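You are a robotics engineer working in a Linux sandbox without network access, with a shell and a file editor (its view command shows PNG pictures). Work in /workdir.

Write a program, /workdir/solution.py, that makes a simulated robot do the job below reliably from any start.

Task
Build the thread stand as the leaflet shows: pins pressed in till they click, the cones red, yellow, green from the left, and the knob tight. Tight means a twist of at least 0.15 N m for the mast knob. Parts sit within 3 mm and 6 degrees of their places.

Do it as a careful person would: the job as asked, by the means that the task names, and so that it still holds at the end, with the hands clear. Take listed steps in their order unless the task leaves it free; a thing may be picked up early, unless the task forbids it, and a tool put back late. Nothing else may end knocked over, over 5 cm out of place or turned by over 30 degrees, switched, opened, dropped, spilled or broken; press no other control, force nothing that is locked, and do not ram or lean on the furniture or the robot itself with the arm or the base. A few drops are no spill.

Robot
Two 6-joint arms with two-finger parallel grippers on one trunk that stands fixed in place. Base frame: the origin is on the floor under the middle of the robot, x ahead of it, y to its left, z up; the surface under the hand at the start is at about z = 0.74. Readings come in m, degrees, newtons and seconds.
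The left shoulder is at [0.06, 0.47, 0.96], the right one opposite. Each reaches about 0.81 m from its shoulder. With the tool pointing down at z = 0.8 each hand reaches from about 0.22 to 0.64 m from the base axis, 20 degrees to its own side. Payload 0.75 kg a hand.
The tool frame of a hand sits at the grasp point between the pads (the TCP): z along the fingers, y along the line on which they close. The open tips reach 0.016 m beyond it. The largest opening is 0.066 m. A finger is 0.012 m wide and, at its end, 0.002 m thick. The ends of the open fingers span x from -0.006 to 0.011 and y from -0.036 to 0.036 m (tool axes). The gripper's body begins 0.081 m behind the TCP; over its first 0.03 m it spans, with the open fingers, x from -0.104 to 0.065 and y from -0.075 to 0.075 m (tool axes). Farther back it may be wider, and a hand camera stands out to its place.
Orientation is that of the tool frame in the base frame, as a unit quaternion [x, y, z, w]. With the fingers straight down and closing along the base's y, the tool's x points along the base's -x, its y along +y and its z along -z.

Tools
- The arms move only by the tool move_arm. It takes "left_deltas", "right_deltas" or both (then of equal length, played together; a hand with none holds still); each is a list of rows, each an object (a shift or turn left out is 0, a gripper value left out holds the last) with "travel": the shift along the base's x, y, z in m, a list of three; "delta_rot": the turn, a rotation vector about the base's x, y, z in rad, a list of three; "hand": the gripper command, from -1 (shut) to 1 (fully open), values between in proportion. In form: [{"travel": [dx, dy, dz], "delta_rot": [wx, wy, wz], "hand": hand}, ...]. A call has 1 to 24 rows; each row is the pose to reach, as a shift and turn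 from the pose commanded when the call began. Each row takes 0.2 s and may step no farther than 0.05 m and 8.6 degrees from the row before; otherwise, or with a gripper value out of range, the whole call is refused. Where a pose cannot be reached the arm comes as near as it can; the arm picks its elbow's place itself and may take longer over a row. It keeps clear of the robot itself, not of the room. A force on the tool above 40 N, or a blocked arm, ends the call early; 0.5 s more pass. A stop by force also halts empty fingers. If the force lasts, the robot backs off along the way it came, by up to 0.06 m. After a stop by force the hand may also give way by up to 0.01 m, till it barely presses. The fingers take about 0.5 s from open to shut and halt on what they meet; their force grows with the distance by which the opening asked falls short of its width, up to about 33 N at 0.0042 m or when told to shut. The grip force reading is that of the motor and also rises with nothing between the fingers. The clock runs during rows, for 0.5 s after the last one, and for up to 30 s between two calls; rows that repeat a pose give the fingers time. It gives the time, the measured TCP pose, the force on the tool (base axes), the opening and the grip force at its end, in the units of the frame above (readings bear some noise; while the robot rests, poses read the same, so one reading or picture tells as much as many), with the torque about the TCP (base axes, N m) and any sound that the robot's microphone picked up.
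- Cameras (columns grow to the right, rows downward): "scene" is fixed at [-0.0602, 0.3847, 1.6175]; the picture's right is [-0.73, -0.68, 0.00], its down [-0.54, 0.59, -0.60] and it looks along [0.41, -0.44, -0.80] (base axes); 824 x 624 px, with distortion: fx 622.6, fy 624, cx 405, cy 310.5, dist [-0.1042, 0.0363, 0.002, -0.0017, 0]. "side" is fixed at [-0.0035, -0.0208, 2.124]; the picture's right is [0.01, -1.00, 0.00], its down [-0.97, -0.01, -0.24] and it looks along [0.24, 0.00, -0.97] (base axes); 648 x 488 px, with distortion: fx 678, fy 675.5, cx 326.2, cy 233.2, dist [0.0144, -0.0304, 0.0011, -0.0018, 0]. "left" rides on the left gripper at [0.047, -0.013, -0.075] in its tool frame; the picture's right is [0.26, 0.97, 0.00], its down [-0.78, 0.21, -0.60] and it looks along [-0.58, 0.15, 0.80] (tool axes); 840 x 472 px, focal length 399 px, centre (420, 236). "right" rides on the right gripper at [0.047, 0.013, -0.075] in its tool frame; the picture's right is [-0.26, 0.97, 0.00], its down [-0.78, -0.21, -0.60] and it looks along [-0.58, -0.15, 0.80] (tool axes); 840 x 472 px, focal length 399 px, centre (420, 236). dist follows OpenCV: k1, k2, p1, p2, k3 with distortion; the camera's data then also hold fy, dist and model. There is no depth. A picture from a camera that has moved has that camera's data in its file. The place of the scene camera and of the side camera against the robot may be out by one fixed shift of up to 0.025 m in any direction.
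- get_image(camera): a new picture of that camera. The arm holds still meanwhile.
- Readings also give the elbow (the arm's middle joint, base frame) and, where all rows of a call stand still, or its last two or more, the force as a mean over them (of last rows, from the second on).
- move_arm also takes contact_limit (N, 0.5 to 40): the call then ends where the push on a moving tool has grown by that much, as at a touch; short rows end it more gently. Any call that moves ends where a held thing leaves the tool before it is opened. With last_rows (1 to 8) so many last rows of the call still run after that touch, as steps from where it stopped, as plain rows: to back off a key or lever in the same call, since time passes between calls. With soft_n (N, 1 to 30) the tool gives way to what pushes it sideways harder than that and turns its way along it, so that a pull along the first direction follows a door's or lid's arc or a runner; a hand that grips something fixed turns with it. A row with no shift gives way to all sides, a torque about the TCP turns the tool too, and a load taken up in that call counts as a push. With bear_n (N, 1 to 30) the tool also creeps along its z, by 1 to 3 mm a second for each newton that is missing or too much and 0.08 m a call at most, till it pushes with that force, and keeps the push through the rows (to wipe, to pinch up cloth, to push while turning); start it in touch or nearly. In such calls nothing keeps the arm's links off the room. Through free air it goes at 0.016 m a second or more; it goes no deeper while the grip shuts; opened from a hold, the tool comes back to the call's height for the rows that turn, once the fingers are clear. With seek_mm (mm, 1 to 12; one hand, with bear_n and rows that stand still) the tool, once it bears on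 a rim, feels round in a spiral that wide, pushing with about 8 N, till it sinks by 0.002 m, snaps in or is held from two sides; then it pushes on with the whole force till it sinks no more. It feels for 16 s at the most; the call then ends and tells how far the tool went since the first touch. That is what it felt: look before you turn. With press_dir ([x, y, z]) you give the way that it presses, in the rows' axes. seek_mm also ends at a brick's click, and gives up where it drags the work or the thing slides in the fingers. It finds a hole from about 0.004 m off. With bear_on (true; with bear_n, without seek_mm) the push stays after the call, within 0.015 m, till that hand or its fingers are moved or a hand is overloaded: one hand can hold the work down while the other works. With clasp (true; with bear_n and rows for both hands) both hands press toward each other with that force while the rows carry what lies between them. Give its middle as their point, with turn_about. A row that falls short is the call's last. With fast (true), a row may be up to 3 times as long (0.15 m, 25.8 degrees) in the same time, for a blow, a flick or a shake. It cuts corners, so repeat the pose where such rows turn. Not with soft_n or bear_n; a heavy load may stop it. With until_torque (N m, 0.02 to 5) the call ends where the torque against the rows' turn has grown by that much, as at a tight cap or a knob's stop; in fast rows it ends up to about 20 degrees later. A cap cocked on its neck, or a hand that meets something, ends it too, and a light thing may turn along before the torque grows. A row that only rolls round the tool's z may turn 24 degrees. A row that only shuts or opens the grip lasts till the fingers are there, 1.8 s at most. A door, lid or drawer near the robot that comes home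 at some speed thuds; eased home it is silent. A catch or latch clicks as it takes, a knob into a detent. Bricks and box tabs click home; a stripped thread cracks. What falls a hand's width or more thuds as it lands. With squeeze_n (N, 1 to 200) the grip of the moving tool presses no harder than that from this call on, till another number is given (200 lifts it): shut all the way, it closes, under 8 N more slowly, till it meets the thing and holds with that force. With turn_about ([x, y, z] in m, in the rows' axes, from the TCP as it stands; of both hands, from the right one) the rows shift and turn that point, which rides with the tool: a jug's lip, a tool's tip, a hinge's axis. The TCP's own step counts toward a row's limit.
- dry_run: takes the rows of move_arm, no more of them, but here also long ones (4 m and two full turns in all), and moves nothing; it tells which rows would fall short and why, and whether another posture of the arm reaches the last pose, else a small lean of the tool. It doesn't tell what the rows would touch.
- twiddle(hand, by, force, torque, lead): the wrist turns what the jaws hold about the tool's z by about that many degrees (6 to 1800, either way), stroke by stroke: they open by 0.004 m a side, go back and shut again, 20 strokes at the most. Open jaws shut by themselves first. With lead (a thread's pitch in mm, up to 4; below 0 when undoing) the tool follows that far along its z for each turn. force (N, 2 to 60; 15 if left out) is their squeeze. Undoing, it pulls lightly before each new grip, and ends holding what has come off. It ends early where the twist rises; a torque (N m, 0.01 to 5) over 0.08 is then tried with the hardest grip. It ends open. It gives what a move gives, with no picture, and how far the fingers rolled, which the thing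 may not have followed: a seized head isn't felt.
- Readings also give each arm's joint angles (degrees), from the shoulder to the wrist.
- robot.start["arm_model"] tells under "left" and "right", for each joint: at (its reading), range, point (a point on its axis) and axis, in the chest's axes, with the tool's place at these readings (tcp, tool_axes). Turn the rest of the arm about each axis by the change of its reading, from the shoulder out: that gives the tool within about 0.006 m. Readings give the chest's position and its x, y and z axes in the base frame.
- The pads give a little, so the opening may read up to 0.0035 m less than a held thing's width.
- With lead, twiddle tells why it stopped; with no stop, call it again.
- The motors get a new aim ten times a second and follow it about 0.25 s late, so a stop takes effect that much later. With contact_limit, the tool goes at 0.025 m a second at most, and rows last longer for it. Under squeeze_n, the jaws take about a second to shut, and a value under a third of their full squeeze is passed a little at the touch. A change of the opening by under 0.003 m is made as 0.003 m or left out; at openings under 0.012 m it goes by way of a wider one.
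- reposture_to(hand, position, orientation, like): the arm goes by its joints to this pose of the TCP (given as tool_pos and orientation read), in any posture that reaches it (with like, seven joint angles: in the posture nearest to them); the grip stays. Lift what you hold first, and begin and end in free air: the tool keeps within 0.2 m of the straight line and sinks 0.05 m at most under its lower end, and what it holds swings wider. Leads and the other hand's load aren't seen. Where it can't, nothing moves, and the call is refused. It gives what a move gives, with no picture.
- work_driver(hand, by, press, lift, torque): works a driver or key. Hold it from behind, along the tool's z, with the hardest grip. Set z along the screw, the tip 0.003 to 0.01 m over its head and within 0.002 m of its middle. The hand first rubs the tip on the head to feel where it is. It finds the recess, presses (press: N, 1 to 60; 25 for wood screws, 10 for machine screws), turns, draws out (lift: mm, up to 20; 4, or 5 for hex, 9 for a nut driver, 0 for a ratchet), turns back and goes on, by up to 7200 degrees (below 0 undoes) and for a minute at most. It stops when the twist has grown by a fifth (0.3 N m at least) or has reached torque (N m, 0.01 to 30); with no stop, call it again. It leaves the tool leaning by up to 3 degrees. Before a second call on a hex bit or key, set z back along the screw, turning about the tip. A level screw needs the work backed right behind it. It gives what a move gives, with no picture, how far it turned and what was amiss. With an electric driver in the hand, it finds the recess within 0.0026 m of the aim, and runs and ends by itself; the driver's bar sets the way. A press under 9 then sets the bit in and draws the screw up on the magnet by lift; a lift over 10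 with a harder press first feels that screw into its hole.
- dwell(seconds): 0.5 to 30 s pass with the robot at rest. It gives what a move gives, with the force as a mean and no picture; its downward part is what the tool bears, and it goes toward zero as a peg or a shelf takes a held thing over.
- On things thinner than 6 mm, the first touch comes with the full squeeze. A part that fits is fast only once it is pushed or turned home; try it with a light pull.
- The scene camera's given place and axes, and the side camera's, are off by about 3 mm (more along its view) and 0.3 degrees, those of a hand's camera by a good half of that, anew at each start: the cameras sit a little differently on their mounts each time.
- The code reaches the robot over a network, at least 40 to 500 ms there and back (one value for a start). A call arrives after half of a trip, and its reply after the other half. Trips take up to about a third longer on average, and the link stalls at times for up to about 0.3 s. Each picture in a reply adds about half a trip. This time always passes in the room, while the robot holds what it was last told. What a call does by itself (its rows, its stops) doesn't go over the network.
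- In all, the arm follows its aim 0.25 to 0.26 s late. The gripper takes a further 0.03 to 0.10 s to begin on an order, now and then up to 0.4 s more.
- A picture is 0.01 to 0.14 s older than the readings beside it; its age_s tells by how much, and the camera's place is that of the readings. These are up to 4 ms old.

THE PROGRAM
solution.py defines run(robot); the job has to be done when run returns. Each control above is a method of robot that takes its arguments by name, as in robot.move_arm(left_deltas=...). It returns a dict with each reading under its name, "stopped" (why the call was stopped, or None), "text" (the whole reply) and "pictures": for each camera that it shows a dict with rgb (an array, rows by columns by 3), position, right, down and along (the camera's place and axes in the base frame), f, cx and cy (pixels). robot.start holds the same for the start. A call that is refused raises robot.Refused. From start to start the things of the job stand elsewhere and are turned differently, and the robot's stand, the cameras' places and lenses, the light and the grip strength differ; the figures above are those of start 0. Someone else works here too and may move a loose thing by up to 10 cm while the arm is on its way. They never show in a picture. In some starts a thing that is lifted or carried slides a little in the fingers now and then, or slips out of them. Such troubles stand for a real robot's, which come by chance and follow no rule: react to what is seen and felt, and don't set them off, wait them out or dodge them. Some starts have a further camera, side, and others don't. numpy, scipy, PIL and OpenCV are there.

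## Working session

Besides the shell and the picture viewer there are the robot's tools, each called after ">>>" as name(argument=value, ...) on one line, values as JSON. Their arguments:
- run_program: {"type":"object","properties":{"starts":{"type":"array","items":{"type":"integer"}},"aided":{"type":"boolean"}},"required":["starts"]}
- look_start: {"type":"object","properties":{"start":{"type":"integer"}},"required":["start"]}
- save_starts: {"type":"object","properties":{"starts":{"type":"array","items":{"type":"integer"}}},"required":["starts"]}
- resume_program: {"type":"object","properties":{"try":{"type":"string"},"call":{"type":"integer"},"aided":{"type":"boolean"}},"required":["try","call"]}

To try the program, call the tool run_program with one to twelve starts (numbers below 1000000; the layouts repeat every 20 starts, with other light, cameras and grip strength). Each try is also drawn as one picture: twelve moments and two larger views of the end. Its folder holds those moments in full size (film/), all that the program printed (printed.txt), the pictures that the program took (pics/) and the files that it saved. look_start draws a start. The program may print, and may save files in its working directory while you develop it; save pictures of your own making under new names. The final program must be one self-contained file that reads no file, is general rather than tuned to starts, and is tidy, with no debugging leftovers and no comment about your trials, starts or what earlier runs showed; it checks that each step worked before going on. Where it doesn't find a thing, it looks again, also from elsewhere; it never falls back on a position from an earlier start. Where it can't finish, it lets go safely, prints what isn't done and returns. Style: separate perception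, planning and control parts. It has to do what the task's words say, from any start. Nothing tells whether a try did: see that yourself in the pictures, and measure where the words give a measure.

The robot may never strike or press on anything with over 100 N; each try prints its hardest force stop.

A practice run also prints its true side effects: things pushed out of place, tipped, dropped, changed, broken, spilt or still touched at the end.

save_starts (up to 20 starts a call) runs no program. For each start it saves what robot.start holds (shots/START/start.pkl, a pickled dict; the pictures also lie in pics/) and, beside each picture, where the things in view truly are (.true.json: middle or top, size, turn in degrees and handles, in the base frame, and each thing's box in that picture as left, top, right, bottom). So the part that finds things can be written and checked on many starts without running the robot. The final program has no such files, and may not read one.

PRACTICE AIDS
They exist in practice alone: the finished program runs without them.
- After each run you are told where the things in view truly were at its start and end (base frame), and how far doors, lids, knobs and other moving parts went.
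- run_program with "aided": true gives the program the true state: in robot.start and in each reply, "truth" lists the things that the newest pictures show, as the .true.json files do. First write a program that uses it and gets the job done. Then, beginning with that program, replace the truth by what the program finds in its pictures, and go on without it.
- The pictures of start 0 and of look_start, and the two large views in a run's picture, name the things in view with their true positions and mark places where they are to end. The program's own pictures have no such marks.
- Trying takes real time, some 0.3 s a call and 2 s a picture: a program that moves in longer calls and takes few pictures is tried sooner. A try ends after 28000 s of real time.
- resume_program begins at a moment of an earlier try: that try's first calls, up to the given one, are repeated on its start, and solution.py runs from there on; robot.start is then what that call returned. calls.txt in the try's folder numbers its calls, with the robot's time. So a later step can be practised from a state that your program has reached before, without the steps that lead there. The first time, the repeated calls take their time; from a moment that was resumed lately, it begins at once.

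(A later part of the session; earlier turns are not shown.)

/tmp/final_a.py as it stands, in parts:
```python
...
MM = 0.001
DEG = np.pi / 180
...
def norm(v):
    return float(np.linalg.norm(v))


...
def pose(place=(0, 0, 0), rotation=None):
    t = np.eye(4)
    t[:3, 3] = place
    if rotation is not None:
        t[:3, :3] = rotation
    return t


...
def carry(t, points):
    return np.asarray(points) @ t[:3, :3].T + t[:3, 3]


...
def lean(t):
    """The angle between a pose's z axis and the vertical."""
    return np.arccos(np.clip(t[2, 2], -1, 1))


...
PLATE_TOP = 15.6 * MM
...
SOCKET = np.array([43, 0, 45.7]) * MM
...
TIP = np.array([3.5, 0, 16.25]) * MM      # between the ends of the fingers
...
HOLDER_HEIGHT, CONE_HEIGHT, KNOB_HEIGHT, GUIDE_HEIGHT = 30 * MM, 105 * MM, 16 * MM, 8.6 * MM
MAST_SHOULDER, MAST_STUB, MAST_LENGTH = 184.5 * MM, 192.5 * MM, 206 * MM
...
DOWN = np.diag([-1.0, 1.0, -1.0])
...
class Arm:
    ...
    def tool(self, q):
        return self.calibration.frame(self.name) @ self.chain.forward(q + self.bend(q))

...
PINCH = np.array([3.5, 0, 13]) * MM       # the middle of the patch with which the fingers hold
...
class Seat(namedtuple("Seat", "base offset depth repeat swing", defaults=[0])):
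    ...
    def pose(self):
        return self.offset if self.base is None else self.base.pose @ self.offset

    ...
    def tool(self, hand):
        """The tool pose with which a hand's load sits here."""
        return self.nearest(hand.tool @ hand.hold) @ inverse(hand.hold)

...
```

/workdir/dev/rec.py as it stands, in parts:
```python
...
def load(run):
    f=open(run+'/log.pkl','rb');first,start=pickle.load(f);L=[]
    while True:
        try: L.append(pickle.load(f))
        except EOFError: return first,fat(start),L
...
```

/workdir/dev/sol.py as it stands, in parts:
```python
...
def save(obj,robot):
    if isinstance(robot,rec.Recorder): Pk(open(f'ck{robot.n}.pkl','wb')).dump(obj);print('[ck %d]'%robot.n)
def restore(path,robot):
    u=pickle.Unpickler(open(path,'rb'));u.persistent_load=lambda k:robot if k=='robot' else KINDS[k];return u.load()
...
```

View /tmp/m.png

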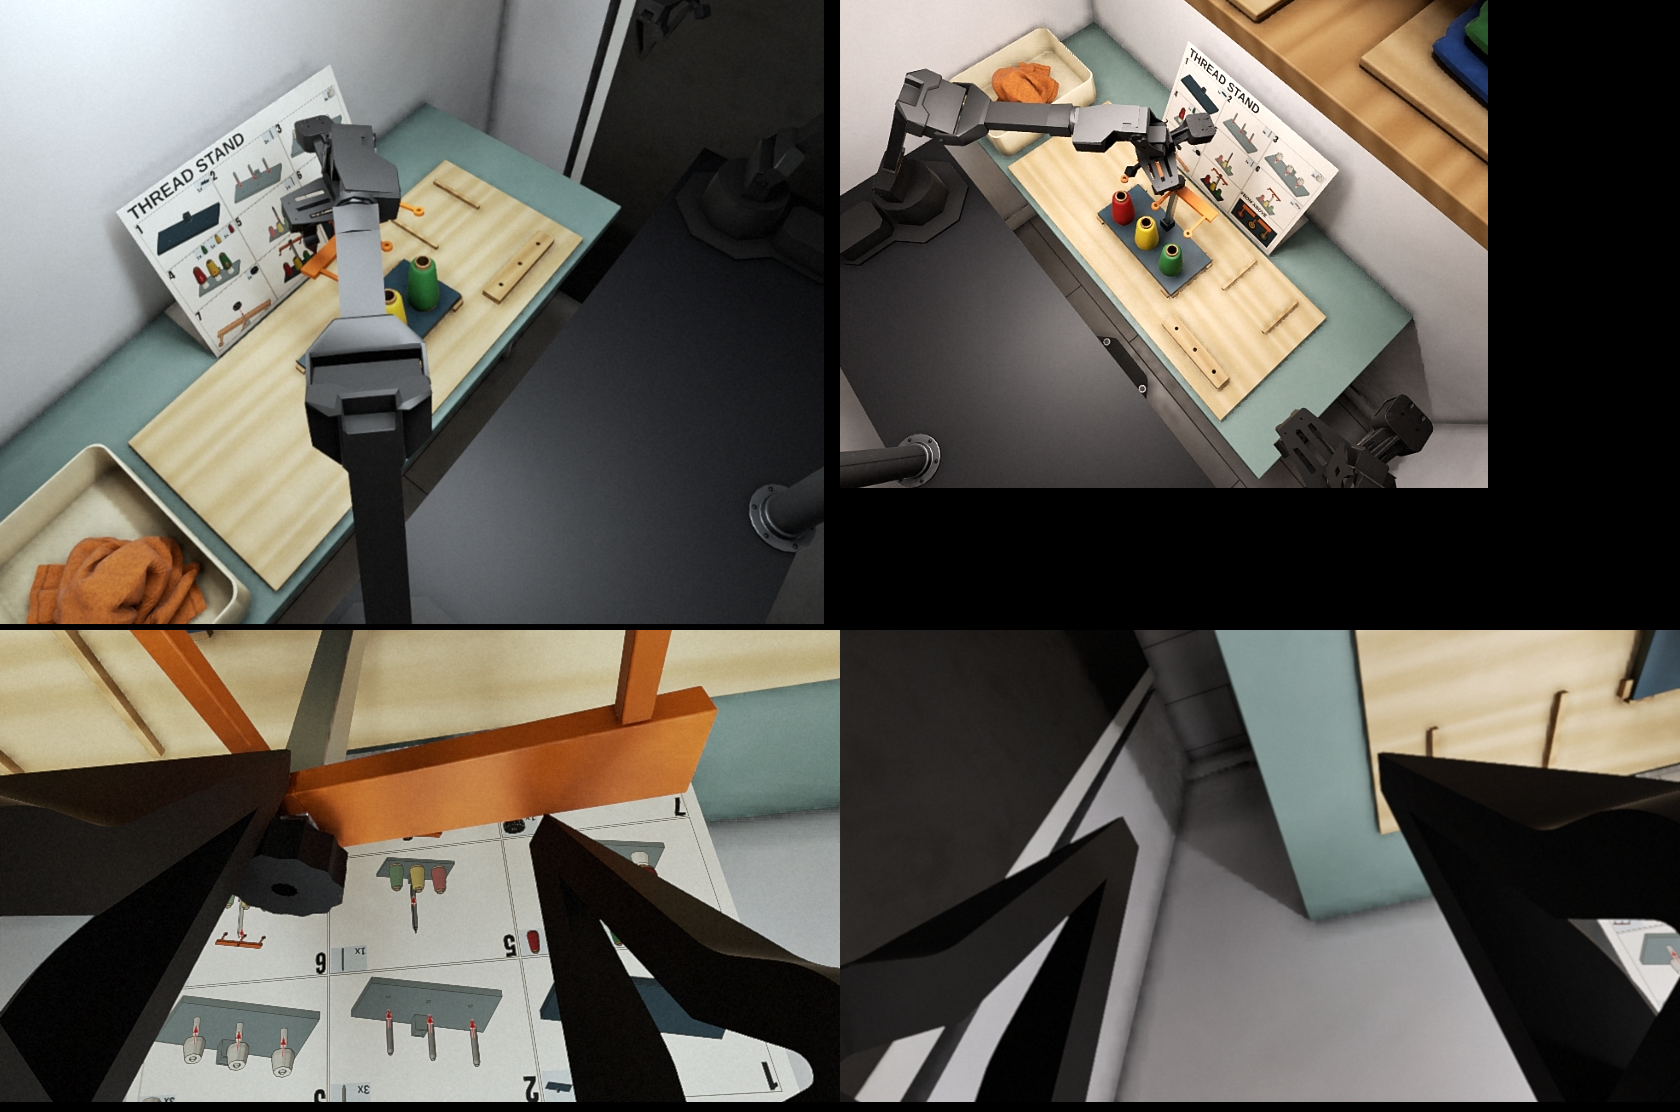

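```bash
cd /workdir; sed -n 985,1290p solution.py
```

```text
        read = chain.forward(q) if view is None else view.read_pose @ inverse(camera_mount(SIDES[name]))
        camera, slope = self.predict(name, q, read, chain.weight_torques(q))
        return camera, slope @ self.covariance @ slope.T + self.SLOP

    def add(self, name, q, view, fit):
        """Takes in a measured camera pose and solves anew for all the unknowns."""
        information = np.linalg.inv(np.linalg.inv(fit.information + 1e-3 * np.eye(6)) + self.SLOP)
        self.sightings.append(Sighting(name, q, self.chains[name].weight_torques(q),
                                       view.read_pose @ inverse(camera_mount(SIDES[name])), fit.pose, information))
        for _ in range(3 if len(self.sightings) < 16 else 1):
            normal, pull = self.prior, -self.prior @ self.state
            for s in self.sightings:
                camera, slope = self.predict(s.name, s.q, s.read, s.torques)
                miss = gap(s.seen, camera)
                trust = 1 if s is self.sightings[-1] else 1 / (1 + miss @ s.information @ miss / 40)
                normal = normal + trust * slope.T @ s.information @ slope
                pull = pull + trust * slope.T @ s.information @ miss
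            self.covariance = np.linalg.inv(normal)
            self.state = self.state + self.covariance @ pull


# ==================================================================================================
# Planning: postures, clear paths and places to look from
# ==================================================================================================

DOWN = np.diag([-1.0, 1.0, -1.0])


def attitude(bearing, tilt):
    """The tool's rotation with the fingers leaning by `tilt` from straight down toward `bearing`."""
    return turn(Z * bearing) @ turn(-Y * tilt) @ DOWN


def tool_at(point, rotation, tool_point):
    """The tool pose that brings a point of the tool frame to a point in the room."""
    return pose(point - rotation @ tool_point, rotation)


def clearance(points, solids):
    """The least distance between some points and some solids, up to as much as is of interest."""
    least, across = 25 * MM, np.transpose(points).copy()
    for solid in solids:
        centre, reach = solid.pose[:3, 3], np.abs(solid.pose[:3, :3]) @ solid.half + max(least, 0)
        near = np.all([np.abs(across[axis] - centre[axis]) < reach[axis] for axis in range(3)], 0)
        if near.any():
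            least = min(least, distances(points[near], [solid]).min())
    return least


class Arm:
    """An arm as the planner knows it: read joint angles against true poses in the stand frame."""

    LOWEST = np.radians([-120, -80, 37, -110, 15, -168])
    HIGHEST = np.radians([120, 65, 150, 110, 120, 168])
    SLACK = np.radians([20, 4.5, 10, 30, 5, 6])           # by which a move may pass these on its way

    def __init__(self, name, calibration):
        self.name, self.calibration, self.chain = name, calibration, calibration.chains[name]

    @property
    def shoulder(self):
        return carry(self.calibration.frame(self.name), self.chain.points[1])

    @property
    def mount(self):
        return self.calibration.mount(self.name)

    def bend(self, q):
        return self.calibration.bend(self.name, self.chain.weight_torques(q))

    def tool(self, q):
        return self.calibration.frame(self.name) @ self.chain.forward(q + self.bend(q))

    def joints(self, tool, slack=0.0):
        """The joint angles for a tool pose, or None if they pass the working range and a share of its slack."""
        q = self.chain.solve(inverse(self.calibration.frame(self.name)) @ tool)
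        low, high = self.LOWEST - slack * self.SLACK, self.HIGHEST + slack * self.SLACK
        if q is None or (q < low - 0.2).any() or (q > high + 0.2).any():
            return None
        q = q - self.bend(q)
        return q if ((q > low) & (q < high)).all() else None

    def strain(self, q):
        """Grows from 0 toward 1 for each joint that nears the end of its working range."""
        room = np.minimum(q - self.LOWEST, self.HIGHEST - q) / np.radians([10, 10, 14, 50, 25, 40])
        return (np.maximum(1 - room, 0) ** 2).sum()

    def outward(self, point):
        """The bearing from the shoulder to a point."""
        return np.arctan2(*(point - self.shoulder)[1::-1])


def straight_path(arm, start, goal, pivot=(0, 0, 0)):
    """Joint angles that take a point of the tool along a straight line, or None."""
    start, goal = start @ pose(pivot), goal @ pose(pivot)
    twist = gap(goal, start)
    count = int(2 + norm(twist[:3]) / (8 * MM) + norm(twist[3:]) / (4 * DEG))
    path = [arm.joints(nudged(start, part * twist) @ inverse(pose(pivot)), 1)
            for part in np.linspace(0, 1, count)[1:]]
    return None if any(q is None for q in path) else np.array(path)


def clear_path(arm, start, goal, points, solids, margin=14 * MM):
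    """Joint angles that take the points of a hand from one posture to another past the solids.

    The arm lifts and draws in on the way as far as it has to. Near the two ends the path may be
    as tight as they are themselves.
    """
    def room(q):
        return clearance(carry(arm.tool(q), points), solids)

    parts = np.linspace(0, 1, 25)
    ease = np.clip(np.minimum(parts, 1 - parts) / 0.2, 0, 1)
    allowed = np.where(parts < 0.5, min(room(start), margin), min(room(goal), margin)) - 2 * MM
    allowed = allowed + ease * (margin - allowed)
    detours = np.radians([(0, 0), (4, 0), (8, 0), (14, 0), (22, 0), (22, 25), (32, 0), (32, 30), (45, 30)])
    for lift, draw in detours:
        along = np.clip((parts - 0.12) / 0.76, 0, 1) if lift else parts
        detour = np.array([0, -lift - draw, draw, 0, lift, 0])
        path = np.clip(start + np.outer(along, goal - start) + np.outer(ease, detour),
                       arm.LOWEST - arm.SLACK, arm.HIGHEST + arm.SLACK)
        if all(room(q) > least for q, least in zip(path[1:-1], allowed[1:-1])):
            return path
    return None


Vantage = namedtuple("Vantage", "q tool eye")


def vantages(arm, point, distance, points, solids, tilts=(-30, -15, 0, 15, 30, 45)):
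    """Clear postures from which the hand's camera sees a point between the open fingers."""
    camera = arm.mount[:3, 3]
    sight = camera + distance * unit(TIP - camera)
    found = []
    for bearing in arm.outward(point) + np.radians(np.arange(-120, 121, 20)):
        for tilt in np.radians(tilts):
            tool = tool_at(point, attitude(bearing, tilt), sight)
            q = arm.joints(tool)
            if q is not None and clearance(carry(tool, points), solids) > 20 * MM:
                found.append(Vantage(q, tool, carry(tool, camera)))
    return found


# ---- grasps ---------------------------------------------------------------------------------------

PINCH = np.array([3.5, 0, 13]) * MM       # the middle of the patch with which the fingers hold
LIFT = 28 * MM                            # by which a part is first raised straight up
HOVER = 14 * MM                           # over the height at which a part would first touch

# `tool` is the tool's pose in the part's frame, `width` the part's where it is held, `opening`
# that of the fingers on their way to it, and `cost` grows as the grasp gets less sure.
Grasp = namedtuple("Grasp", "tool width opening cost")
Posture = namedtuple("Posture", "cost tool")
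Transfer = namedtuple("Transfer", "hand part grasp source pick seat place")
Route = namedtuple("Route", "cost transfers")


class Seat(namedtuple("Seat", "base offset depth repeat swing", defaults=[0])):
    """Where a part is or is to be put: the part that it goes on (or None) and its pose on that, how
    far it is lowered from the first touch, the turn after which it sits the same (0 for any), and
    how far the hand must be free to turn it either way."""

    @property
    def pose(self):
        return self.offset if self.base is None else self.base.pose @ self.offset

    @property
    def place(self):
        return self.pose[:3, 3]

    @property
    def axis(self):
        """The way in which a part is lifted off."""
        return self.base.pose[:3, 2] if self.base else Z

    def turned(self, t, angle):
        return swung(t, self.place, self.pose[:3, 2] * angle)

    def poses(self):
        return [self.turned(self.pose, angle) for angle in np.arange(0, 2 * np.pi - 1e-6, self.repeat or 15 * DEG)]

    def nearest(self, near):
        """The way of sitting here that is nearest to a pose."""
        angle = rotvec(self.pose[:3, :3].T @ near[:3, :3])[2]
        return self.turned(self.pose, angle - wrapped(angle, self.repeat) if self.repeat else angle)

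    def misfit(self, t):
        """By what distance and angle a pose is off."""
        error = gap(t, self.nearest(t))
        return norm(error[:3]), norm(error[3:])

    def tool(self, hand):
        """The tool pose with which a hand's load sits here."""
        return self.nearest(hand.tool @ hand.hold) @ inverse(hand.hold)

    def raised(self, tool):
        return shifted(tool, max(self.depth + HOVER, LIFT) * self.axis)

    def moves(self, tool):
        """The poses that a hand must reach from one in which it holds a part here."""
        swings = [self.turned(tool, sign * self.swing) for sign in (1, -1) if self.swing]
        return [self.raised(tool), backed(tool)] + swings


def grasps(points, tilts, width, room, bearings=(0,), best_tilt=0):
    """Ways to hold a part at some points, of which the first is the surest; lengths in millimetres.

    The fingers hold so shy that their leaning tips do not stand out past the part's foot, nor, if
    they lean far enough to take it lying, past its side.
    """
    def grasp(rank, point, bearing, tilt):
        cosine, sine, overhang = np.cos(tilt * DEG), abs(np.sin(tilt * DEG)), (TIP - PINCH)[2] / MM
        lowest = 1.3 + overhang * cosine + 5 * sine
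        shy = max(1.3 + overhang * sine + 5 * abs(cosine) - width / 2, 0) / sine if abs(tilt) > 35 else 0
        tool = tool_at(np.maximum(point, [-999, -999, lowest]) * MM, attitude(bearing * DEG, tilt * DEG),
                       PINCH + shy * MM * Z)
        cost = 0.15 * rank ** 2 + min(((abs(tilt) - best_tilt) / 25) ** 2, 4.5)
        return Grasp(tool, width * MM, (width + room) * MM, cost)

    return [grasp(rank, point, bearing, sign * tilt) for rank, point in enumerate(points)
            for bearing in bearings for tilt in tilts for sign in ((1, -1) if tilt else (1,))]


LEANING = (0, 8, 15, 22, 30, 38, 45, 52)
LYING, UPENDED = (60, 75, 90), (120, 128, 135, 142)
GRASPS = {name: sorted(options, key=lambda grasp: grasp.cost) for name, options in {
    "pin": (grasps([(0, 0, 68), (0, 0, 54)], LEANING + LYING, 12, 14)
            + grasps([(0, 0, z) for z in (43, 30, 76, 18)], LYING, 12, 9)),
    "holder": grasps([(0, 0, 15)], LEANING + LYING + UPENDED, 33, 18),
    "cone": grasps([(0, 0, 78)], LEANING[:-3], 43, 20) + grasps([(0, 0, 62)], LEANING[-3:] + LYING, 46.5, 19),
    "mast": grasps([(0, 0, 150), (0, 0, 165), (0, 0, 135)], (45, 55, 65, 75, 90), 14, 14, best_tilt=50),
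    "thread guide": [grasp for side in (1, -1) for grasp in grasps(
        [(0, side * y, 4.5) for y in (16, 23, 30, 38, 46, 54)], LEANING, 24, 14, (90, -90))],
    "knob": grasps([(0, 0, 10)], LEANING + LYING, 29, 16) + grasps([(0, 0, 8.5)], UPENDED, 29, 16)}.items()}


def backed(tool, distance=65 * MM):
    return tool @ pose(-distance * Z)


def best_posture(arm, tools, moves, opening, solids):
    """Of some tool poses, the one that the arm reaches best and from which it is free to make some moves."""
    reached = []
    for tool in (tool for tool in tools if tool[2, 2] < -0.1):
        ends = [tool, *moves(tool)] if arm.joints(tool) is not None else [tool]
        joints = list(takewhile(lambda q: q is not None, map(arm.joints, ends)))
        if len(joints) == len(ends):
            reached.append((max(map(arm.strain, joints)) + 0.04 * abs(joints[0][5]), ends))
    points, best = gripper_points(opening), Posture(np.inf, None)
    low, high = [s for s in solids if is_low(s)], [s for s in solids if not is_low(s)]
    for strain, (tool, *ends) in sorted(reached, key=lambda option: option[0]):
        if strain > best.cost:
            break
        sweep = np.vstack([carry(tool, points)] + [carry(nudged(tool, gap(end, tool) * part), points)
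                                                   for end in ends for part in (0.33, 0.66, 1)])
        room = clearance(sweep, high)
        cost = strain + 1.5 * max(1 - room / (12 * MM), 0) ** 2
        if room > 3 * MM and cost < best.cost:
            over = clearance(sweep, low)                  # the fingers may brush these if they must
            cost += 0 if over > 0.5 * MM else 3 - 2 * over / MM
            best = Posture(cost, tool) if over > -1.5 * MM and cost < best.cost else best
    return best


class Site:
    """A seat among its surroundings, the cost of stopping there, and how the hands reach it."""

    def __init__(self, seat, solids, cost=0):
        self.seat, self.poses, self.solids, self.cost = seat, seat.poses(), solids, cost
        self.postures = {}

    def posture(self, hand, grasp):
        key = hand.name, id(grasp)
        if key not in self.postures:
            self.postures[key] = best_posture(hand.arm, [t @ grasp.tool for t in self.poses], self.seat.moves,
                                              grasp.opening, self.solids)
        return self.postures[key]


def plan_direct(hands, part, source, target, limit=np.inf):
    """The best route of one transfer from one site to another, if one costs less than a limit."""
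    best, sites = None, sorted((target, source), key=lambda site: -len(site.postures))
    for grasp, hand in product(GRASPS[part.kind.name], hands):
        cost = grasp.cost + part.failures[hand.name, id(grasp)]
        for site in sites:
            cost += site.posture(hand, grasp).cost if cost < limit else 0
        if cost < limit:
            pick, place = (site.posture(hand, grasp).tool for site in (source, target))
            transfer = Transfer(hand, part, grasp, source.seat, pick, target.seat, place)
            limit, best = cost, Route(cost, [transfer])
    return best


def plan_route(hands, part, source, target, limit, stops, relays):
    """The best route from site to site with so many stops at the most, if one costs less than a limit."""
    best = plan_direct(hands, part, source, target, limit)
    for stop in stops if relays else []:
        left = (best.cost - 0.1 if best else limit) - stop.cost
        last = plan_direct(hands, part, stop, target, left)
        first = last and plan_route(hands, part, source, stop, left - last.cost, stops, relays - 1)
        if first:
            best = Route(first.cost + stop.cost + last.cost, first.transfers + last.transfers)
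    return best


def free_sites(part, solids, toward):
```

```bash
cd /workdir; cat dev/lib.py; echo ------; cat dev/build.py; echo ------; cat dev/ed.py; echo ------; cat dev/strokes.py; echo -----; cat dev/faults.py; echo -----; cat dev/final.py; ls runs/042_start3[4-7] | head -60; grep -n "dbg\|DEV" src/*.py | head -50
```

```text
import glob,pickle,sys
for _f in sorted(glob.glob('/workdir/src/*.py')): exec(compile(open(_f).read(),_f,'exec'))
np.set_printoptions(precision=2,suppress=True,linewidth=200)
def draw(view,items,scale=1,mask=True):
    """items: (edges or points, pose, colour)"""
    im=np.uint8(view.rgb[:,:,::-1]).copy()
    if mask:
        cs,_=cv2.findContours(view.hidden,cv2.RETR_LIST,cv2.CHAIN_APPROX_NONE);cv2.drawContours(im,cs,-1,(0,255,255),1)
    if scale!=1: im=cv2.resize(im,None,fx=scale,fy=scale,interpolation=cv2.INTER_CUBIC)
    for e,t,c in items:
        if len(e)==0: continue
        for u in view.project(carry(t,np.asarray(e)[:,:3])):
            if np.abs(u).max()<5000: cv2.circle(im,tuple(np.int32(np.rint((u+.5)*scale-.5))),1,c,-1)
    return im
def tile(ims,cols,out='/tmp/m.png'):
    H=max(i.shape[0] for i in ims);W=max(i.shape[1] for i in ims)
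    ims=[cv2.copyMakeBorder(i,0,H-i.shape[0],0,W-i.shape[1],0) for i in ims]
    while len(ims)%cols: ims.append(np.zeros_like(ims[0]))
    cv2.imwrite(out,np.vstack([np.hstack(ims[i:i+cols]) for i in range(0,len(ims),cols)]))
def up(im): return cv2.rotate(im,cv2.ROTATE_180)
def cviews(run):
    V,T=pickle.load(open('/workdir/'+run+'/cv.pkl','rb'));out=[]
    for n,d in V:
        v=View.__new__(View);v.__dict__=d;v.rgb=np.float32(v.rgb);v.channels={"colour":v.rgb};v.screens=[];v.name=n;out.append(v)
    D={(t['name'],tuple(t['centre'])):t for tt in T if tt for t in tt}
    b=np.array([k[1] for k in D if k[0]=='stand base'][0]);b[2]=.749
    return out,[(k[0],np.array(k[1])-b,t) for k,t in D.items()]
def rect(v,origin,ex,ey,xr,yr,s=6,grid=10):
    """plane picture; xr,yr in mm; ey points up"""
    xs=np.arange(xr[0],xr[1],1/s);ys=np.arange(yr[1],yr[0],-1/s);a,b=np.meshgrid(xs,ys)
    P=origin+(a[...,None]*ex+b[...,None]*ey)*MM;u=np.float32(v.project(P))
    im=np.uint8(np.clip(cv2.remap(v.rgb,u[...,0],u[...,1],cv2.INTER_CUBIC),0,255))[:,:,::-1].copy()
    if grid:
        for x in range(int(np.ceil(xr[0]/grid))*grid,xr[1],grid):
            for y in range(int(np.ceil(yr[0]/grid))*grid,yr[1],grid):
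                cv2.circle(im,(int((x-xr[0])*s),int((yr[1]-y)*s)),2 if x and y else 3,(255,0,0) if x and y else (255,0,255),-1)
    return im
_shown=[0]
def show(views,kind,t):
    """saves crops of the views with the fitted outline"""
    ims=[]
    for v in views:
        e=part_shape(kind)(carry(inverse(t),v.eye))[0].edges
        if not len(e): continue
        u=v.project(carry(t,e[:,:3]));s=v.sees(carry(t,e[:,:3]))
        im=draw(v,[(e[s],t,(0,0,255)),(e[~s],t,(255,128,0))],2,False)
        lo=np.clip(2*u.min(0)-70,0,2*v.size-80).astype(int);hi=np.clip(2*u.max(0)+70,lo+80,2*v.size).astype(int)
        c=up(im[lo[1]:hi[1],lo[0]:hi[0]]);k=min(400/c.shape[0],500/c.shape[1]);ims.append(cv2.resize(c,None,fx=k,fy=k,interpolation=cv2.INTER_AREA))
    if ims and 'runs' in os.getcwd(): _shown[0]+=1;tile(ims,len(ims),'s%03d.jpg'%_shown[0]);return 's%03d'%_shown[0]
import os
def dbg(*a):
    if 'runs' in os.getcwd():
        with open('dbg.txt','a') as f: print(*a,file=f)
    else: print(*a)
TRUE_NAMES={'pin':'spool pin','holder':'cone holder','cone':'serger cone','mast':'square mast','thread guide':'thread guide','knob':'mast knob'}
def tload(h,kind=None):
    kind=kind or (h.load and h.load.kind)
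    r=h.link.reading;T=[t for t in r.get('truth',[]) if kind and t['name']==TRUE_NAMES[kind.name]]
    if not T: return ''
    t=min(T,key=lambda t:norm(np.array(t['centre'])-r[h.name+'_tool_pos']));return (t['centre'],t.get('tilt'),t.get('yaw'))
def checkpoint(w):
    import sol
    if 'runs' in os.getcwd() and hasattr(w.link.robot,'n'): sol.Pk(open(f'ck{w.link.robot.n}.pkl','wb')).dump(w)
def dump_survey(w,views):
    import sol,copy
    d=os.environ.get('SURVEY_DIR') or ('.' if 'runs' in os.getcwd() else None)
    if d is None or not hasattr(w.link.robot,'n'): return
    V=[]
    for v in views:
        u=copy.copy(v);u.rgb=cv2.imencode('.png',np.uint8(v.rgb))[1];u.channels={};u.screens=[];V.append(u)
    r=w.link.reading;w.link.reading={k:x for k,x in r.items() if k!='pictures'}
    sol.Pk(open(f'{d}/rc{w.link.robot.n}.pkl','wb')).dump((w,V));w.link.reading=r
------
import glob,sys
s=''.join(l for f in sorted(glob.glob('/workdir/src/*.py')) for l in open(f) if '# DEBUG' not in l)
open(sys.argv[1] if len(sys.argv)>1 else '/workdir/solution.py','w').write(s)
for i,l in enumerate(s.split('\n')):
    if len(l)>115: print(i+1,len(l),l)
print(s.count('\n'),'lines')
------
def sub(path,a,b,n=1):
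    path='/workdir/src/'+path if not path.startswith('/') else path
    s=open(path).read();assert s.count(a)>=1,(path,a);open(path,'w').write(s.replace(a,b) if n==0 else s.replace(a,b,n))
def between(path,a,b,new):
    """replaces from the start of a up to (not including) b"""
    path='/workdir/src/'+path
    s=open(path).read();i=s.index(a);j=s.index(b,i+len(a)) if b else len(s);open(path,'w').write(s[:i]+new+s[j:])
------
import sys,glob,re
for run in sorted(sum((glob.glob(a) for a in sys.argv[1:]),[])):
    D=open(run+'/dbg.txt').read();o=[];last=None
    for l in D.split('\n'):
        if l.startswith('   arc'): o.append('|%d'%(float(l.split()[1])-float(l.split()[2])))
        if l.startswith('    stroke'):
            t=re.findall(r'\(\[[^\]]*\], \d+, (-?[\d.]+)\)',l);s=l.split()[1]
            if len(t)==2:
                a=float(t[0])-float(t[1]);d=None if last is None else (last-a+30)%360-30;last=a
                o.append(('%d'%d if d is not None else '.')+('*' if s!='0' else ''))
            else: o.append('?'+('*' if s!='0' else ''));last=None
    if o: print(run[5:],' '.join(o))
-----
FAULTS={21:{0:(20,10),9:(20,10),10:(20,10),11:(30,30)},22:{1:(15,3),3:(40,80),9:(50,25)},23:{0:(15,3),8:(30,20),10:(50,30)},
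24:{0:(5,0),5:(20,0),6:(30,0)},25:{1:(30,0),4:(60,20),11:(20,0)},26:{2:(0,0),7:(60,10),10:(0,0)}}
-----
"""true final offsets of fitted parts from an aided log"""
import sys;sys.path.insert(0,'/workdir/dev')
import rec,numpy as np
np.set_printoptions(precision=1,suppress=True)
NOM={'spool pin':[(-20,y,48.8) for y in(85,0,-85)],'cone holder':[(-20,y,30.6) for y in(85,0,-85)],'serger cone':[(-20,y,68.1) for y in(85,0,-85)],'square mast':[(43,0,118.6)],'thread guide':[(14.5,0,204.4)],'mast knob':[(43,0,216.7)]}
for run in sys.argv[1:]:
    first,start,L=rec.load(run);last={};b=None
    for n,name,a,r in [(0,'start',{},start)]+L:
        for t in r.get('truth',[]):
            if t['name']=='stand base': b=np.r_[t['centre'][:2],.749]
        for t in r.get('truth',[]):
            for i,p in enumerate(NOM.get(t['name'],[]) if b is not None else []):
                d=(np.array(t['centre'])-b)*1000-p
                if np.linalg.norm(d)<12: last[t['name'],i]=(d,t.get('tilt'),t.get('yaw'))
    print(run)
    for nm in NOM: print('  ',nm.ljust(13),'  '.join('%s t%s'%(v[0],v[1])+(' y%s'%v[2] if len(NOM[nm])==1 else '') for k,v in sorted(last.items()) if k[0]==nm))
runs/042_start34:
calls.txt
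ck118.pkl
ck215.pkl
ck294.pkl
ck397.pkl
ck45.pkl
ck452.pkl
ck508.pkl
ck582.pkl
ck662.pkl
ck799.pkl
ck861.pkl
ck949.pkl
dbg.txt
film
film.png
log.pkl
pics
printed.txt
rc45.pkl
s001.jpg
s002.jpg
s003.jpg
s004.jpg
s005.jpg
s006.jpg
s007.jpg
s008.jpg
s009.jpg
s010.jpg
s011.jpg
s012.jpg
s013.jpg
s014.jpg
s015.jpg
s016.jpg
s017.jpg
s018.jpg
s019.jpg
s020.jpg
s021.jpg
s022.jpg
s023.jpg
s024.jpg
s025.jpg
s026.jpg
s027.jpg
s028.jpg
s029.jpg
s030.jpg
s031.jpg
s032.jpg
s033.jpg
s034.jpg
s035.jpg
s036.jpg
s037.jpg
s038.jpg
s039.jpg
src/50_control.py:230:            dbg("      lower %.1f" % push, -self.miss(goal, point) / MM, self.force, tload(self))  # DEBUG
src/50_control.py:243:            dbg("      press", -self.miss(goal, point) / MM, self.force, self.link.sounds, tpin(self.link.reading))  # DEBUG
src/50_control.py:251:                dbg("      risen", (self.tool[2, 3] - height) / MM)  # DEBUG
src/70_job.py:211:            dbg("      try", round(match(fit), 2), fit.expected, middle(kind, fit.pose) / MM, clearance(carry(fit.pose, body), others) / MM, is_possible(fit.pose)) if match(fit) > 0.62 and part.has_strayed else 0  # DEBUG
src/70_job.py:216:        dbg("   identify", part.name, [(round(match(f), 2), round(lean(f.pose) / DEG), int(f.expected)) for f in fits if match(f) > 0.5]) if len(fits) > 1 else 0  # DEBUG
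src/70_job.py:222:        dbg("   recheck", part.name, round(match(fit), 2), fit.expected, gap(fit.pose, part.pose) / TWIST_UNITS) if match(fit) < 0.7 or norm(gap(fit.pose, part.pose)[:3]) > 2 * MM else 0  # DEBUG
src/70_job.py:243:                dbg("   found", part.name, round(match(fit), 2), part.place / MM, lean(fit.pose) / DEG, show(views, part.kind, fit.pose)) if part.last_pose is not None else 0  # DEBUG
src/80_steps.py:28:    dbg("   sight", part.name, round(match(fit), 2), fit.expected, gap(fit.pose, part.pose) / TWIST_UNITS, [int(v.is_placed) for v in views], show(views, part.kind, fit.pose))  # DEBUG
src/80_steps.py:56:    dbg("   width", hand.opening, "hold err", gap(inverse(hand.tool) @ part.pose, inverse(in_part)) / TWIST_UNITS)  # DEBUG
src/80_steps.py:136:        dbg("    peck", offset / MM, -hand.miss(goal, point) / MM, hand.force)  # DEBUG
src/80_steps.py:185:    dbg("   press_on", hand.name, hand.arm.joints(tool) / DEG)  # DEBUG
src/80_steps.py:278:        dbg("   arc", self.start / DEG, self.end / DEG, self.height / MM)  # DEBUG
src/80_steps.py:281:            dbg("    stroke", int(stops[-1]), round(self.height / MM, 1), self.hand.link.reading[self.hand.name + "_wrist_torque"], -self.hand.miss(self.tool, self.grip) / MM, tload(self.hand, KNOB), tload(self.hand, GUIDE))  # DEBUG
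src/80_steps.py:312:    dbg("   top", (guide.place - SOCKET)[:2] / MM, round(heading(guide.pose) / DEG, 1), (knob.place - guide.place) / MM, tload(hand, KNOB), tload(hand, GUIDE))  # DEBUG
src/90_run.py:51:            [dbg("  fetch", t.part.name, t.hand.name, round(best.cost, 2), round(t.grasp.cost, 2), t.hand.arm.joints(t.pick) / DEG, t.hand.arm.joints(t.place) / DEG, "" if t.seat is seat else ("relay", t.seat.place / MM, t.seat.pose[:3, 2])) for t in best.transfers]  # DEBUG
src/90_run.py:69:                dbg("  make room", other.name, round(route.cost, 2), other.place / MM, site.seat.place / MM)  # DEBUG
src/90_run.py:165:            dbg("   seated", gap(part.pose, step.seat.nearest(part.pose)) / TWIST_UNITS, "mid", (middle(part.kind, part.pose) - step.seat.place)[:2] / MM, getattr(work.link.robot, "n", ""))  # DEBUG
src/90_run.py:175:            dbg("  SETBACK", getattr(work.link.robot, "n", ""), setback)  # DEBUG
src/90_run.py:181:        dbg("STEP", len(work.fitted), step.kind.name, getattr(work.link.robot, "n", ""), work.link.reading["time_s"])  # DEBUG
```

```bash
cd /workdir; grep -n "TIP\b.*=\|FULL_OPENING *=\|KNOB_HEIGHT *=\|GUIDE_HEIGHT\b.*=\|MAST_SHOULDER\b.*=" src/*.py | head; sed -n '/^class Wrench/,/^def measure_top/p' src/80_steps.py
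cat > dev/tips.py <<'E'
"""height of the open fingertips over the guide at the ends of the calls of the knob stage"""
import sys;sys.path.insert(0,'/workdir/dev')
from sol import *
for run in sorted(sum((glob.glob(a) for a in sys.argv[1:]),[])):
    cks=sorted(int(f.split('ck')[-1][:-4]) for f in glob.glob(run+'/ck*.pkl'))
    if not cks: continue
    w=restore(f'{run}/ck{cks[-1]}.pkl',None);first,start,L=rec.load(run)
    idx=[i for i,c in enumerate(L) if 'until_torque' in c[2]]
    if not idx: continue
    top=PLATE_TOP+MAST_SHOULDER+GUIDE_HEIGHT;H={'open':[],'shut':[]};off=[]
    for n,name,a,r in L[idx[0]:idx[-1]+1]:
        if name!='move_arm': continue
        hn=[k for k in a if k.endswith('_deltas')][0][:-7];h=[h for h in w.hands if h.name==hn][0];w.link.reading=r
        rows=a[hn+'_deltas']
        if 'hand' in rows[0] or len(rows)<5: continue
        tips=carry(h.tool,np.array([[x,s*h.opening/2,TIP[2]] for s in(1,-1) for x in(-0.003,0.008)]))
        H['open' if h.opening>0.05 else 'shut'].append((tips[:,2].min()-top)/MM)
        if h.opening>0.05: off.append(norm((carry(h.tool,PINCH)-SOCKET)[:2])/MM)
    print(run[5:],hn,'lean %2.0f'%(lean(h.tool@pose(rotation=DOWN))/DEG),'open',np.round(H['open']).astype(int)[-16:],'| shut min %.1f'%min(H['shut']),'aside max %.1f'%max(off or [0]))
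E
python dev/tips.py 'runs/04[0-2]_*' 'runs/03[6-9]_*'
```

```text
src/10_kit.py:28:TIP = np.array([3.5, 0, 16.25]) * MM      # between the ends of the fingers
src/10_kit.py:29:FULL_OPENING = 66 * MM
src/10_kit.py:183:HOLDER_HEIGHT, CONE_HEIGHT, KNOB_HEIGHT, GUIDE_HEIGHT = 30 * MM, 105 * MM, 16 * MM, 8.6 * MM
src/10_kit.py:184:MAST_SHOULDER, MAST_STUB, MAST_LENGTH = 184.5 * MM, 192.5 * MM, 206 * MM
class Wrench:
    """A hand that has taken hold of the knob on its stud, and turns it stroke by stroke."""

    def __init__(self, work, knob, seat):
        site = Site(seat._replace(swing=30 * DEG), work.things(knob))
        route = plan_direct(work.hands, knob, site, site)
        if route is None:
            raise Setback("no hand can turn the knob")
        take_hold(work, route.transfers[0])
        hand = route.transfers[0].hand
        self.hand, self.seat, self.tool = hand, seat, seat.tool(hand)
        self.grip = carry(hand.hold, KNOB_HEIGHT / 2 * Z)
        cones = [solid for part in work.fitted if part.kind is CONE for solid in part.solids]
        self.start, self.end = swing_range(hand.arm, self.tool, seat, work.fixtures() + cones)
        self.height = 0                                   # of the knob over its seat

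    def swing(self, angle, step, **options):
        goal = shifted(self.seat.turned(self.tool, angle), max(self.height, 0) * self.seat.axis)
        self.hand.move(straight_path(self.hand.arm, self.hand.tool, goal, self.grip), step, **options)
        return goal

    def stroke(self, step):
        """Turns the knob clockwise, and tells whether the torque has risen."""
        try:
            self.swing(self.end, step, until_torque=TIGHT)
        except Stopped as stop:
            if "torque" not in str(stop):
                raise
            return True
        self.height -= PITCH * (self.start - self.end) / (2 * np.pi)
        return False

    def regrip(self):
        self.hand.set_fingers(FULL_OPENING)
        goal = self.swing(self.start, 40 * MM)
        for _ in range(3):
            if norm(self.hand.miss(goal, self.grip)) > 2.5 * MM:
                self.hand.steer(goal, self.grip)
        self.hand.set_fingers(0)
        if not self.hand.grips(self.hand.grasp):
            raise Setback("the fingers have lost the knob")

    def tighten(self):
        """Presses the knob on and turns it till the torque has stopped two of the last three strokes."""
        self.height, stops = self.hand.lower(self.tool, self.hand.hold[:3, 3], 0, 3, axis=self.seat.axis), []
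        dbg("   arc", self.start / DEG, self.end / DEG, self.height / MM)  # DEBUG
        for _ in range(int(MOST_TURNS * 2 * np.pi / (self.start - self.end))):
            stops.append(self.stroke(12 * MM if any(stops[-1:]) else 35 * MM))
            dbg("    stroke", int(stops[-1]), round(self.height / MM, 1), self.hand.link.reading[self.hand.name + "_wrist_torque"], -self.hand.miss(self.tool, self.grip) / MM, tload(self.hand, KNOB), tload(self.hand, GUIDE))  # DEBUG
            if self.hand.link.heard("crack"):
                raise DeadEnd("the knob's thread has cracked")
            if sum(stops[-3:]) == 2:
                return
            self.regrip()
        raise Setback("the knob does not get tight")

    def square_up(self, aside, angle):
        """Takes out a shift and a turn of the mast's top, within the play of its socket, and lets go."""
        hand, back = self.hand, np.clip(-angle, -4 * DEG, 4 * DEG)
        goal = shifted(swung(hand.tool, carry(hand.tool, self.grip), back * Z), -aside)
        hand.move(straight_path(hand.arm, hand.tool, goal, self.grip))
        for _ in range(3):
            if norm(hand.miss(goal, self.grip)[:2]) > 0.8 * MM:
                hand.steer(goal, self.grip)
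        hand.set_fingers(FULL_OPENING)
        hand.back_off()


def measure_top(work, hand, knob):
036_start17 left lean 22 open [] | shut min 2.5 aside max 0.0
036_start8 left lean 15 open [] | shut min 5.5 aside max 0.0
036_start9 left lean 14 open [-18 -19 -16 -21 -17 -19 135 -47 -13 -20 -21 -17 -16 134  69] | shut min 2.0 aside max 522.9
037_start15 left lean  8 open [ 8 12  9 12  7 10  9  8  8  7  7  7  8  5  2] | shut min 5.0 aside max 3.6
037_start20 right lean 14 open [11 13 10 11 12  8 11  9 11  8 10  8 10  7  4  3] | shut min 6.7 aside max 2.5
038_start16 left lean 22 open [134   6  68 111   8 141  13 136   7  60  10  67  10   9 141   2] | shut min 4.5 aside max 458.5
038_start18 left lean 13 open [13 15 12 14 11 14 10 13 11  9 11 10  8  9  9  5] | shut min 7.7 aside max 3.4
038_start19 left lean 15 open [10 10  9  9  8  8  9  7  8  6  8  5  6  5  5  4] | shut min 3.7 aside max 2.4
039_start21 left lean 21 open [11 14 14  9 13 11 12  9 12  8 10  9  8  9 10  4] | shut min 5.9 aside max 2.9
039_start22 left lean 14 open [13 13 13 13 12 12 10 11 10 11  8 10  8  8  4] | shut min 7.4 aside max 1.9
039_start23 left lean 14 open [14 15 14 14 13 13 13 12 10 13  8 13  8 12 11  5] | shut min 8.0 aside max 3.5
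039_start24 left lean 14 open [12  9 12  8 11  8  9  8  8  8  8  5  7  1 75  4] | shut min 5.1 aside max 17.7
039_start25 left lean 22 open [13 13 12 12 11 11 10 12  8 13  7  9  9  7  7  3] | shut min 6.8 aside max 2.3
040_start27 left lean 14 open [13 12 14 14 10 12 10 11 12 12  9  8 10  7 10  7] | shut min 6.3 aside max 4.6
040_start29 left lean 14 open [13  8 13 12  9 11  8 10  8  9  8  7  7  8  5] | shut min 1.9 aside max 2.6
041_start28 left lean 15 open [12 10 13 10  8  8  9  7  7  7  6  6  5  5  4  2] | shut min 3.4 aside max 4.4
042_start30 right lean 22 open [ 9  7 10  7  9  7  8  7  8  5  8  5  8  5  7  0] | shut min 3.5 aside max 2.0
042_start31 left lean  7 open [13 11 12 11 11 11  9 10  9 10  8  7  8  2  7  3] | shut min 6.1 aside max 7.9
042_start32 left lean 15 open [  6   4  74   3   6 238 280   7  64  97  42 138 137  71   8   4] | shut min 3.5 aside max 562.9
042_start33 right lean 21 open [ 5  9  5 10  8  4  8  2  7  0  7  7  1  4  4  8] | shut min 2.8 aside max 7.5
042_start34 left lean  7 open [13 17 11 15 12 13 12 12 13 11 11 11  8  9  5] | shut min 8.4 aside max 4.2
042_start35 left lean  8 open [14 14 12 13 12 11 11 11 11  9  9  9  8  9 80  4] | shut min 7.0 aside max 9.5
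042_start36 left lean 14 open [12  9 12  7 12 11 10  7  7  8  7  7  7  7  6  2] | shut min 6.6 aside max 4.6
042_start37 left lean 14 open [12 13 12 13  9 13 10 12  9 10  9  9  8  8  8  8] | shut min 6.2 aside max 3.2
```

```bash
cd /workdir; for s in 38 40 42 47; do echo == $s; cat runs/043_start$s/printed.txt | cut -c1-200; paste <(grep get_image runs/043_start$s/calls.txt | awk '{print $1}') <(ls runs/043_start$s/pics | grep png | grep -v '^000' | sed 's/.png//' | sort -n) | awk '{printf "%s=%s ", $1, $2}' | sed 's/_left/L/g;s/_right/R/g'; echo; done
```

```text
== 38
Setback: the fingers closed to 0 mm on the holder
Setback: the green cone is 2.1 mm and 1 degrees off
Setback: the right arm stopped in row 8 (right hand): the held thing left the tool; the commanded pose is now the measured one
The thread stand is built.
3=004L 5=006L 7=009L 9=011L 11=014L 13=016L 16=020R 18=023R 20=025R 23=029R 25=031R 28=035L 30=037L 32=040L 34=043L 37=047R 39=049R 41=052R 43=054R 47=060L 60=076R 62=078R 63=079L 95=116L 96=117R 124=148L 127=152R 132=158R 145=172L 148=176L 149=177R 175=205L 176=206R 201=233L 204=236R 208=241R 221=255L 223=257L 224=258R 250=286L 251=287R 279=317R 282=320L 286=324R 302=341L 304=344L 306=346L 308=348L 310=350L 312=352L 315=355R 317=357R 319=359R 321=362R 323=364R 325=366R 328=370R 342=384L 344=387L 345=388R 358=401L 359=402R 363=406L 376=420R 378=422R 379=423L 412=457L 413=458R 417=463R 430=476L 434=481L 435=482R 474=522L 475=523R 479=527R 492=541L 495=544L 496=545R 539=589L 540=590R 544=594L 557=608R 559=610R 560=611L 604=656L 605=657R 609=661L 622=674R 625=678R 626=679L 674=728L 675=729R 679=733L 692=746R 696=751R 697=752L 742=797L 743=798R 751=807R 764=820L 768=824L 769=825R 811=868L 812=869R 818=875R 832=890L 835=893L 836=894R 866=924L 867=925R 872=931R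 886=945L 888=947L 889=948R 901=960L 902=961R 907=967R 925=985L 927=987L 929=989L 931=991L 933=993L 935=995L 937=997L 939=999L 942=1002R 944=1004R 946=1006R 948=1008R 950=1010R 952=1012R 954=1014R 956=1017R 960=1021R 974=1035L 976=1037L 977=1038R 1005=1067L 1006=1068R 1010=1072L 1023=1085R 1025=1087R 1026=1088L 1042=1105L 1043=1106R 1047=1110L 1139=1205R 1142=1208R 1143=1209L 1150=1216R 1153=1219R 1154=1220L 
== 40
Setback: the left arm stopped in row 5 (left hand): the held thing left the tool; the commanded pose is now the measured one
Setback: the left arm stopped in row 8 (left hand): the held thing left the tool; the commanded pose is now the measured one
The thread stand is built.
3=004L 5=006L 7=009L 9=011L 11=014L 13=016L 16=020R 18=023R 20=025R 23=029R 25=031R 28=036L 30=039L 32=041L 34=044L 37=048R 39=050R 41=053R 43=055R 46=059R 59=075L 61=078L 62=079R 85=105L 86=106R 117=142L 120=145R 124=150R 137=165L 139=167L 140=168R 157=187L 158=188R 190=222R 193=226L 197=230R 210=244L 212=247L 213=248R 243=279L 244=280R 273=311R 276=314L 280=319R 293=333L 297=337L 298=338R 327=369L 328=370R 332=374R 345=388L 348=391L 349=392R 386=430L 387=431R 392=437R 405=450L 408=454L 409=455R 448=495L 449=496R 453=500L 470=518L 472=520L 474=522L 476=524L 478=526L 480=528L 483=531R 485=533R 487=536R 489=538R 491=540R 493=542R 497=547L 510=560R 513=563R 514=564L 560=612L 561=613R 566=618L 583=635L 585=638L 587=640L 589=642L 591=644L 593=646L 596=649R 598=651R 600=653R 602=655R 604=657R 606=659R 610=664L 629=683R 633=687R 634=688L 673=728L 674=729R 679=735L 693=749R 695=751R 696=752L 713=769L 714=770R 718=775R 731=788L 734=791L 735=792R 804=862L 805=863R 809=868R 823=882L 825=884L 826=885R 855=914L 856=915R 860=920R 874=934L 876=936L 877=937R 908=969L 909=970R 913=974L 927=988R 930=991R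 931=992L 951=1013L 952=1014R 956=1018R 1072=1137L 1075=1140L 1076=1141R 1083=1149L 1086=1152L 1087=1153R 
== 42
Setback: the fingers closed to 0 mm on the holder
The thread stand is built.
3=004L 5=006L 7=009L 9=011L 12=015L 14=017L 18=023R 20=026R 22=028R 25=032R 27=034R 30=038L 32=041L 34=043L 36=046L 39=050R 41=052R 43=055R 45=057R 49=063L 62=079R 64=082R 65=083L 87=108L 88=109R 110=134L 113=138R 117=142R 130=157L 132=160L 133=161R 165=196L 166=197R 199=233L 202=236R 206=240R 219=255L 221=257L 222=258R 249=287L 250=288R 270=309R 273=312L 277=317R 290=331L 292=333L 293=334R 307=348L 308=350R 312=354L 327=370L 329=372L 331=374L 333=376L 335=378L 337=380L 340=383R 342=386R 344=388R 346=390R 348=392R 350=394R 354=399L 372=418R 374=420R 375=421L 412=459L 413=460R 417=464R 430=478L 433=481L 434=482R 473=523L 474=524R 478=528R 491=541L 494=545L 495=546R 523=574L 524=575R 528=580L 541=593R 543=595R 544=596L 590=644L 591=645R 596=650L 609=663R 612=666R 613=667L 654=709L 655=710R 660=716L 673=729R 677=733R 678=734L 727=784L 728=785R 733=791R 747=805L 750=808L 751=809R 779=838L 780=839R 786=845R 800=860L 802=862L 803=863R 815=875L 816=876R 821=881R 834=894L 836=897L 837=898R 865=926L 866=927R 870=931L 883=945R 885=947R 886=948L 903=965L 904=966R 909=971L 1001=1066R 1003=1068R 1004=1069L 1010=1075R 1012=1077R 1013=1078L 
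== 47
Setback: the yellow cone is 2.1 mm and 2 degrees off
Setback: the yellow cone is 2.1 mm and 2 degrees off
Setback: the left arm stopped in row 22 (left hand): the held thing left the tool; the commanded pose is now the measured one
The thread stand is built.
3=004L 5=006L 7=009L 9=011L 12=015L 14=018L 17=022R 19=025R 21=027R 23=030R 25=032R 29=038L 31=040L 33=043L 35=045L 38=049R 40=052R 42=054R 44=057R 47=061R 60=077L 62=080L 63=081R 117=142L 118=143R 162=192L 165=195R 169=200R 182=214L 185=218L 186=219R 214=249L 215=250R 240=277L 243=280R 247=284R 260=298L 263=302L 264=303R 292=332L 293=333R 314=355R 317=359L 321=363R 334=377L 336=379L 337=380R 350=394L 351=395R 355=399L 368=413R 371=416R 372=417L 406=452L 407=453R 411=457R 424=471L 427=474L 428=475R 468=517L 469=518R 473=522R 486=535L 489=539L 490=540R 522=573L 523=574R 527=578L 540=591R 543=595R 544=596L 587=640L 588=641R 593=646L 606=659R 610=664R 611=665L 656=711L 657=712R 666=721L 679=734R 683=739R 684=740L 729=786L 730=787R 739=796L 753=810R 757=815R 758=816L 792=850L 793=851R 797=855L 810=869R 813=872R 814=873L 865=925L 866=926R 871=931R 891=952L 893=954L 894=955R 915=976L 916=977R 921=982R 935=997L 937=999L 938=1000R 962=1024L 963=1025R 967=1029L 980=1042R 982=1044R 983=1045L 1006=1069L 1007=1070R 1012=1075L 1114=1180L 1132=1198R 1135=1201R 1136=1202L 1143=1210R 1146=1213R 1147=1214L 
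```

```bash
cd /workdir; python -c "
from PIL import Image,ImageDraw
L=[('38','324_right'),('38','355_right'),('38','370_right'),('42','354_left'),('42','354_right'),('42','383_right'),('42','399_right'),('42','399_left'),('42','372_left')]
import os
ims=[]
for s,n in L:
    p=f'runs/043_start{s}/pics/{n}.png'
    if os.path.exists(p):
        i=Image.open(p).convert('RGB').rotate(180).resize((560,315));ImageDraw.Draw(i).text((5,5),s+' '+n,fill=(255,0,255));ims.append(i)
m=Image.new('RGB',(1680,315*((len(ims)+2)//3)))
for k,i in enumerate(ims): m.paste(i,(k%3*560,k//3*315))
m.save('/tmp/m.png')"; sed -n 284,302p runs/043_start38/calls.txt | tr '\n' ';'; echo; sed -n 310,327p runs/043_start42/calls.txt | tr '\n' ';'
```

```text
284 429.1 s move_arm;285 431.5 s move_arm;286 431.6 s get_image;287 433.2 s move_arm;288 434.8 s move_arm;289 436.7 s move_arm;290 438.5 s move_arm;291 439.4 s move_arm;292 440.4 s move_arm;293 441.4 s move_arm;294 442.7 s move_arm;295 443.7 s move_arm;296 444.6 s move_arm;297 445.8 s move_arm;298 448.0 s move_arm;299 449.1 s move_arm;300 452.8 s move_arm;301 455.6 s move_arm;302 455.7 s get_image;
310 581.6 s move_arm;311 586.2 s move_arm;312 586.6 s get_image;313 588.7 s move_arm;314 590.6 s move_arm;315 592.9 s move_arm;316 595.0 s move_arm;317 596.3 s move_arm;318 597.6 s move_arm;319 599.0 s move_arm;320 600.5 s move_arm;321 602.0 s move_arm;322 604.5 s move_arm;323 606.0 s move_arm;324 607.3 s move_arm;325 608.6 s move_arm;326 612.0 s move_arm;327 612.5 s get_image;
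```

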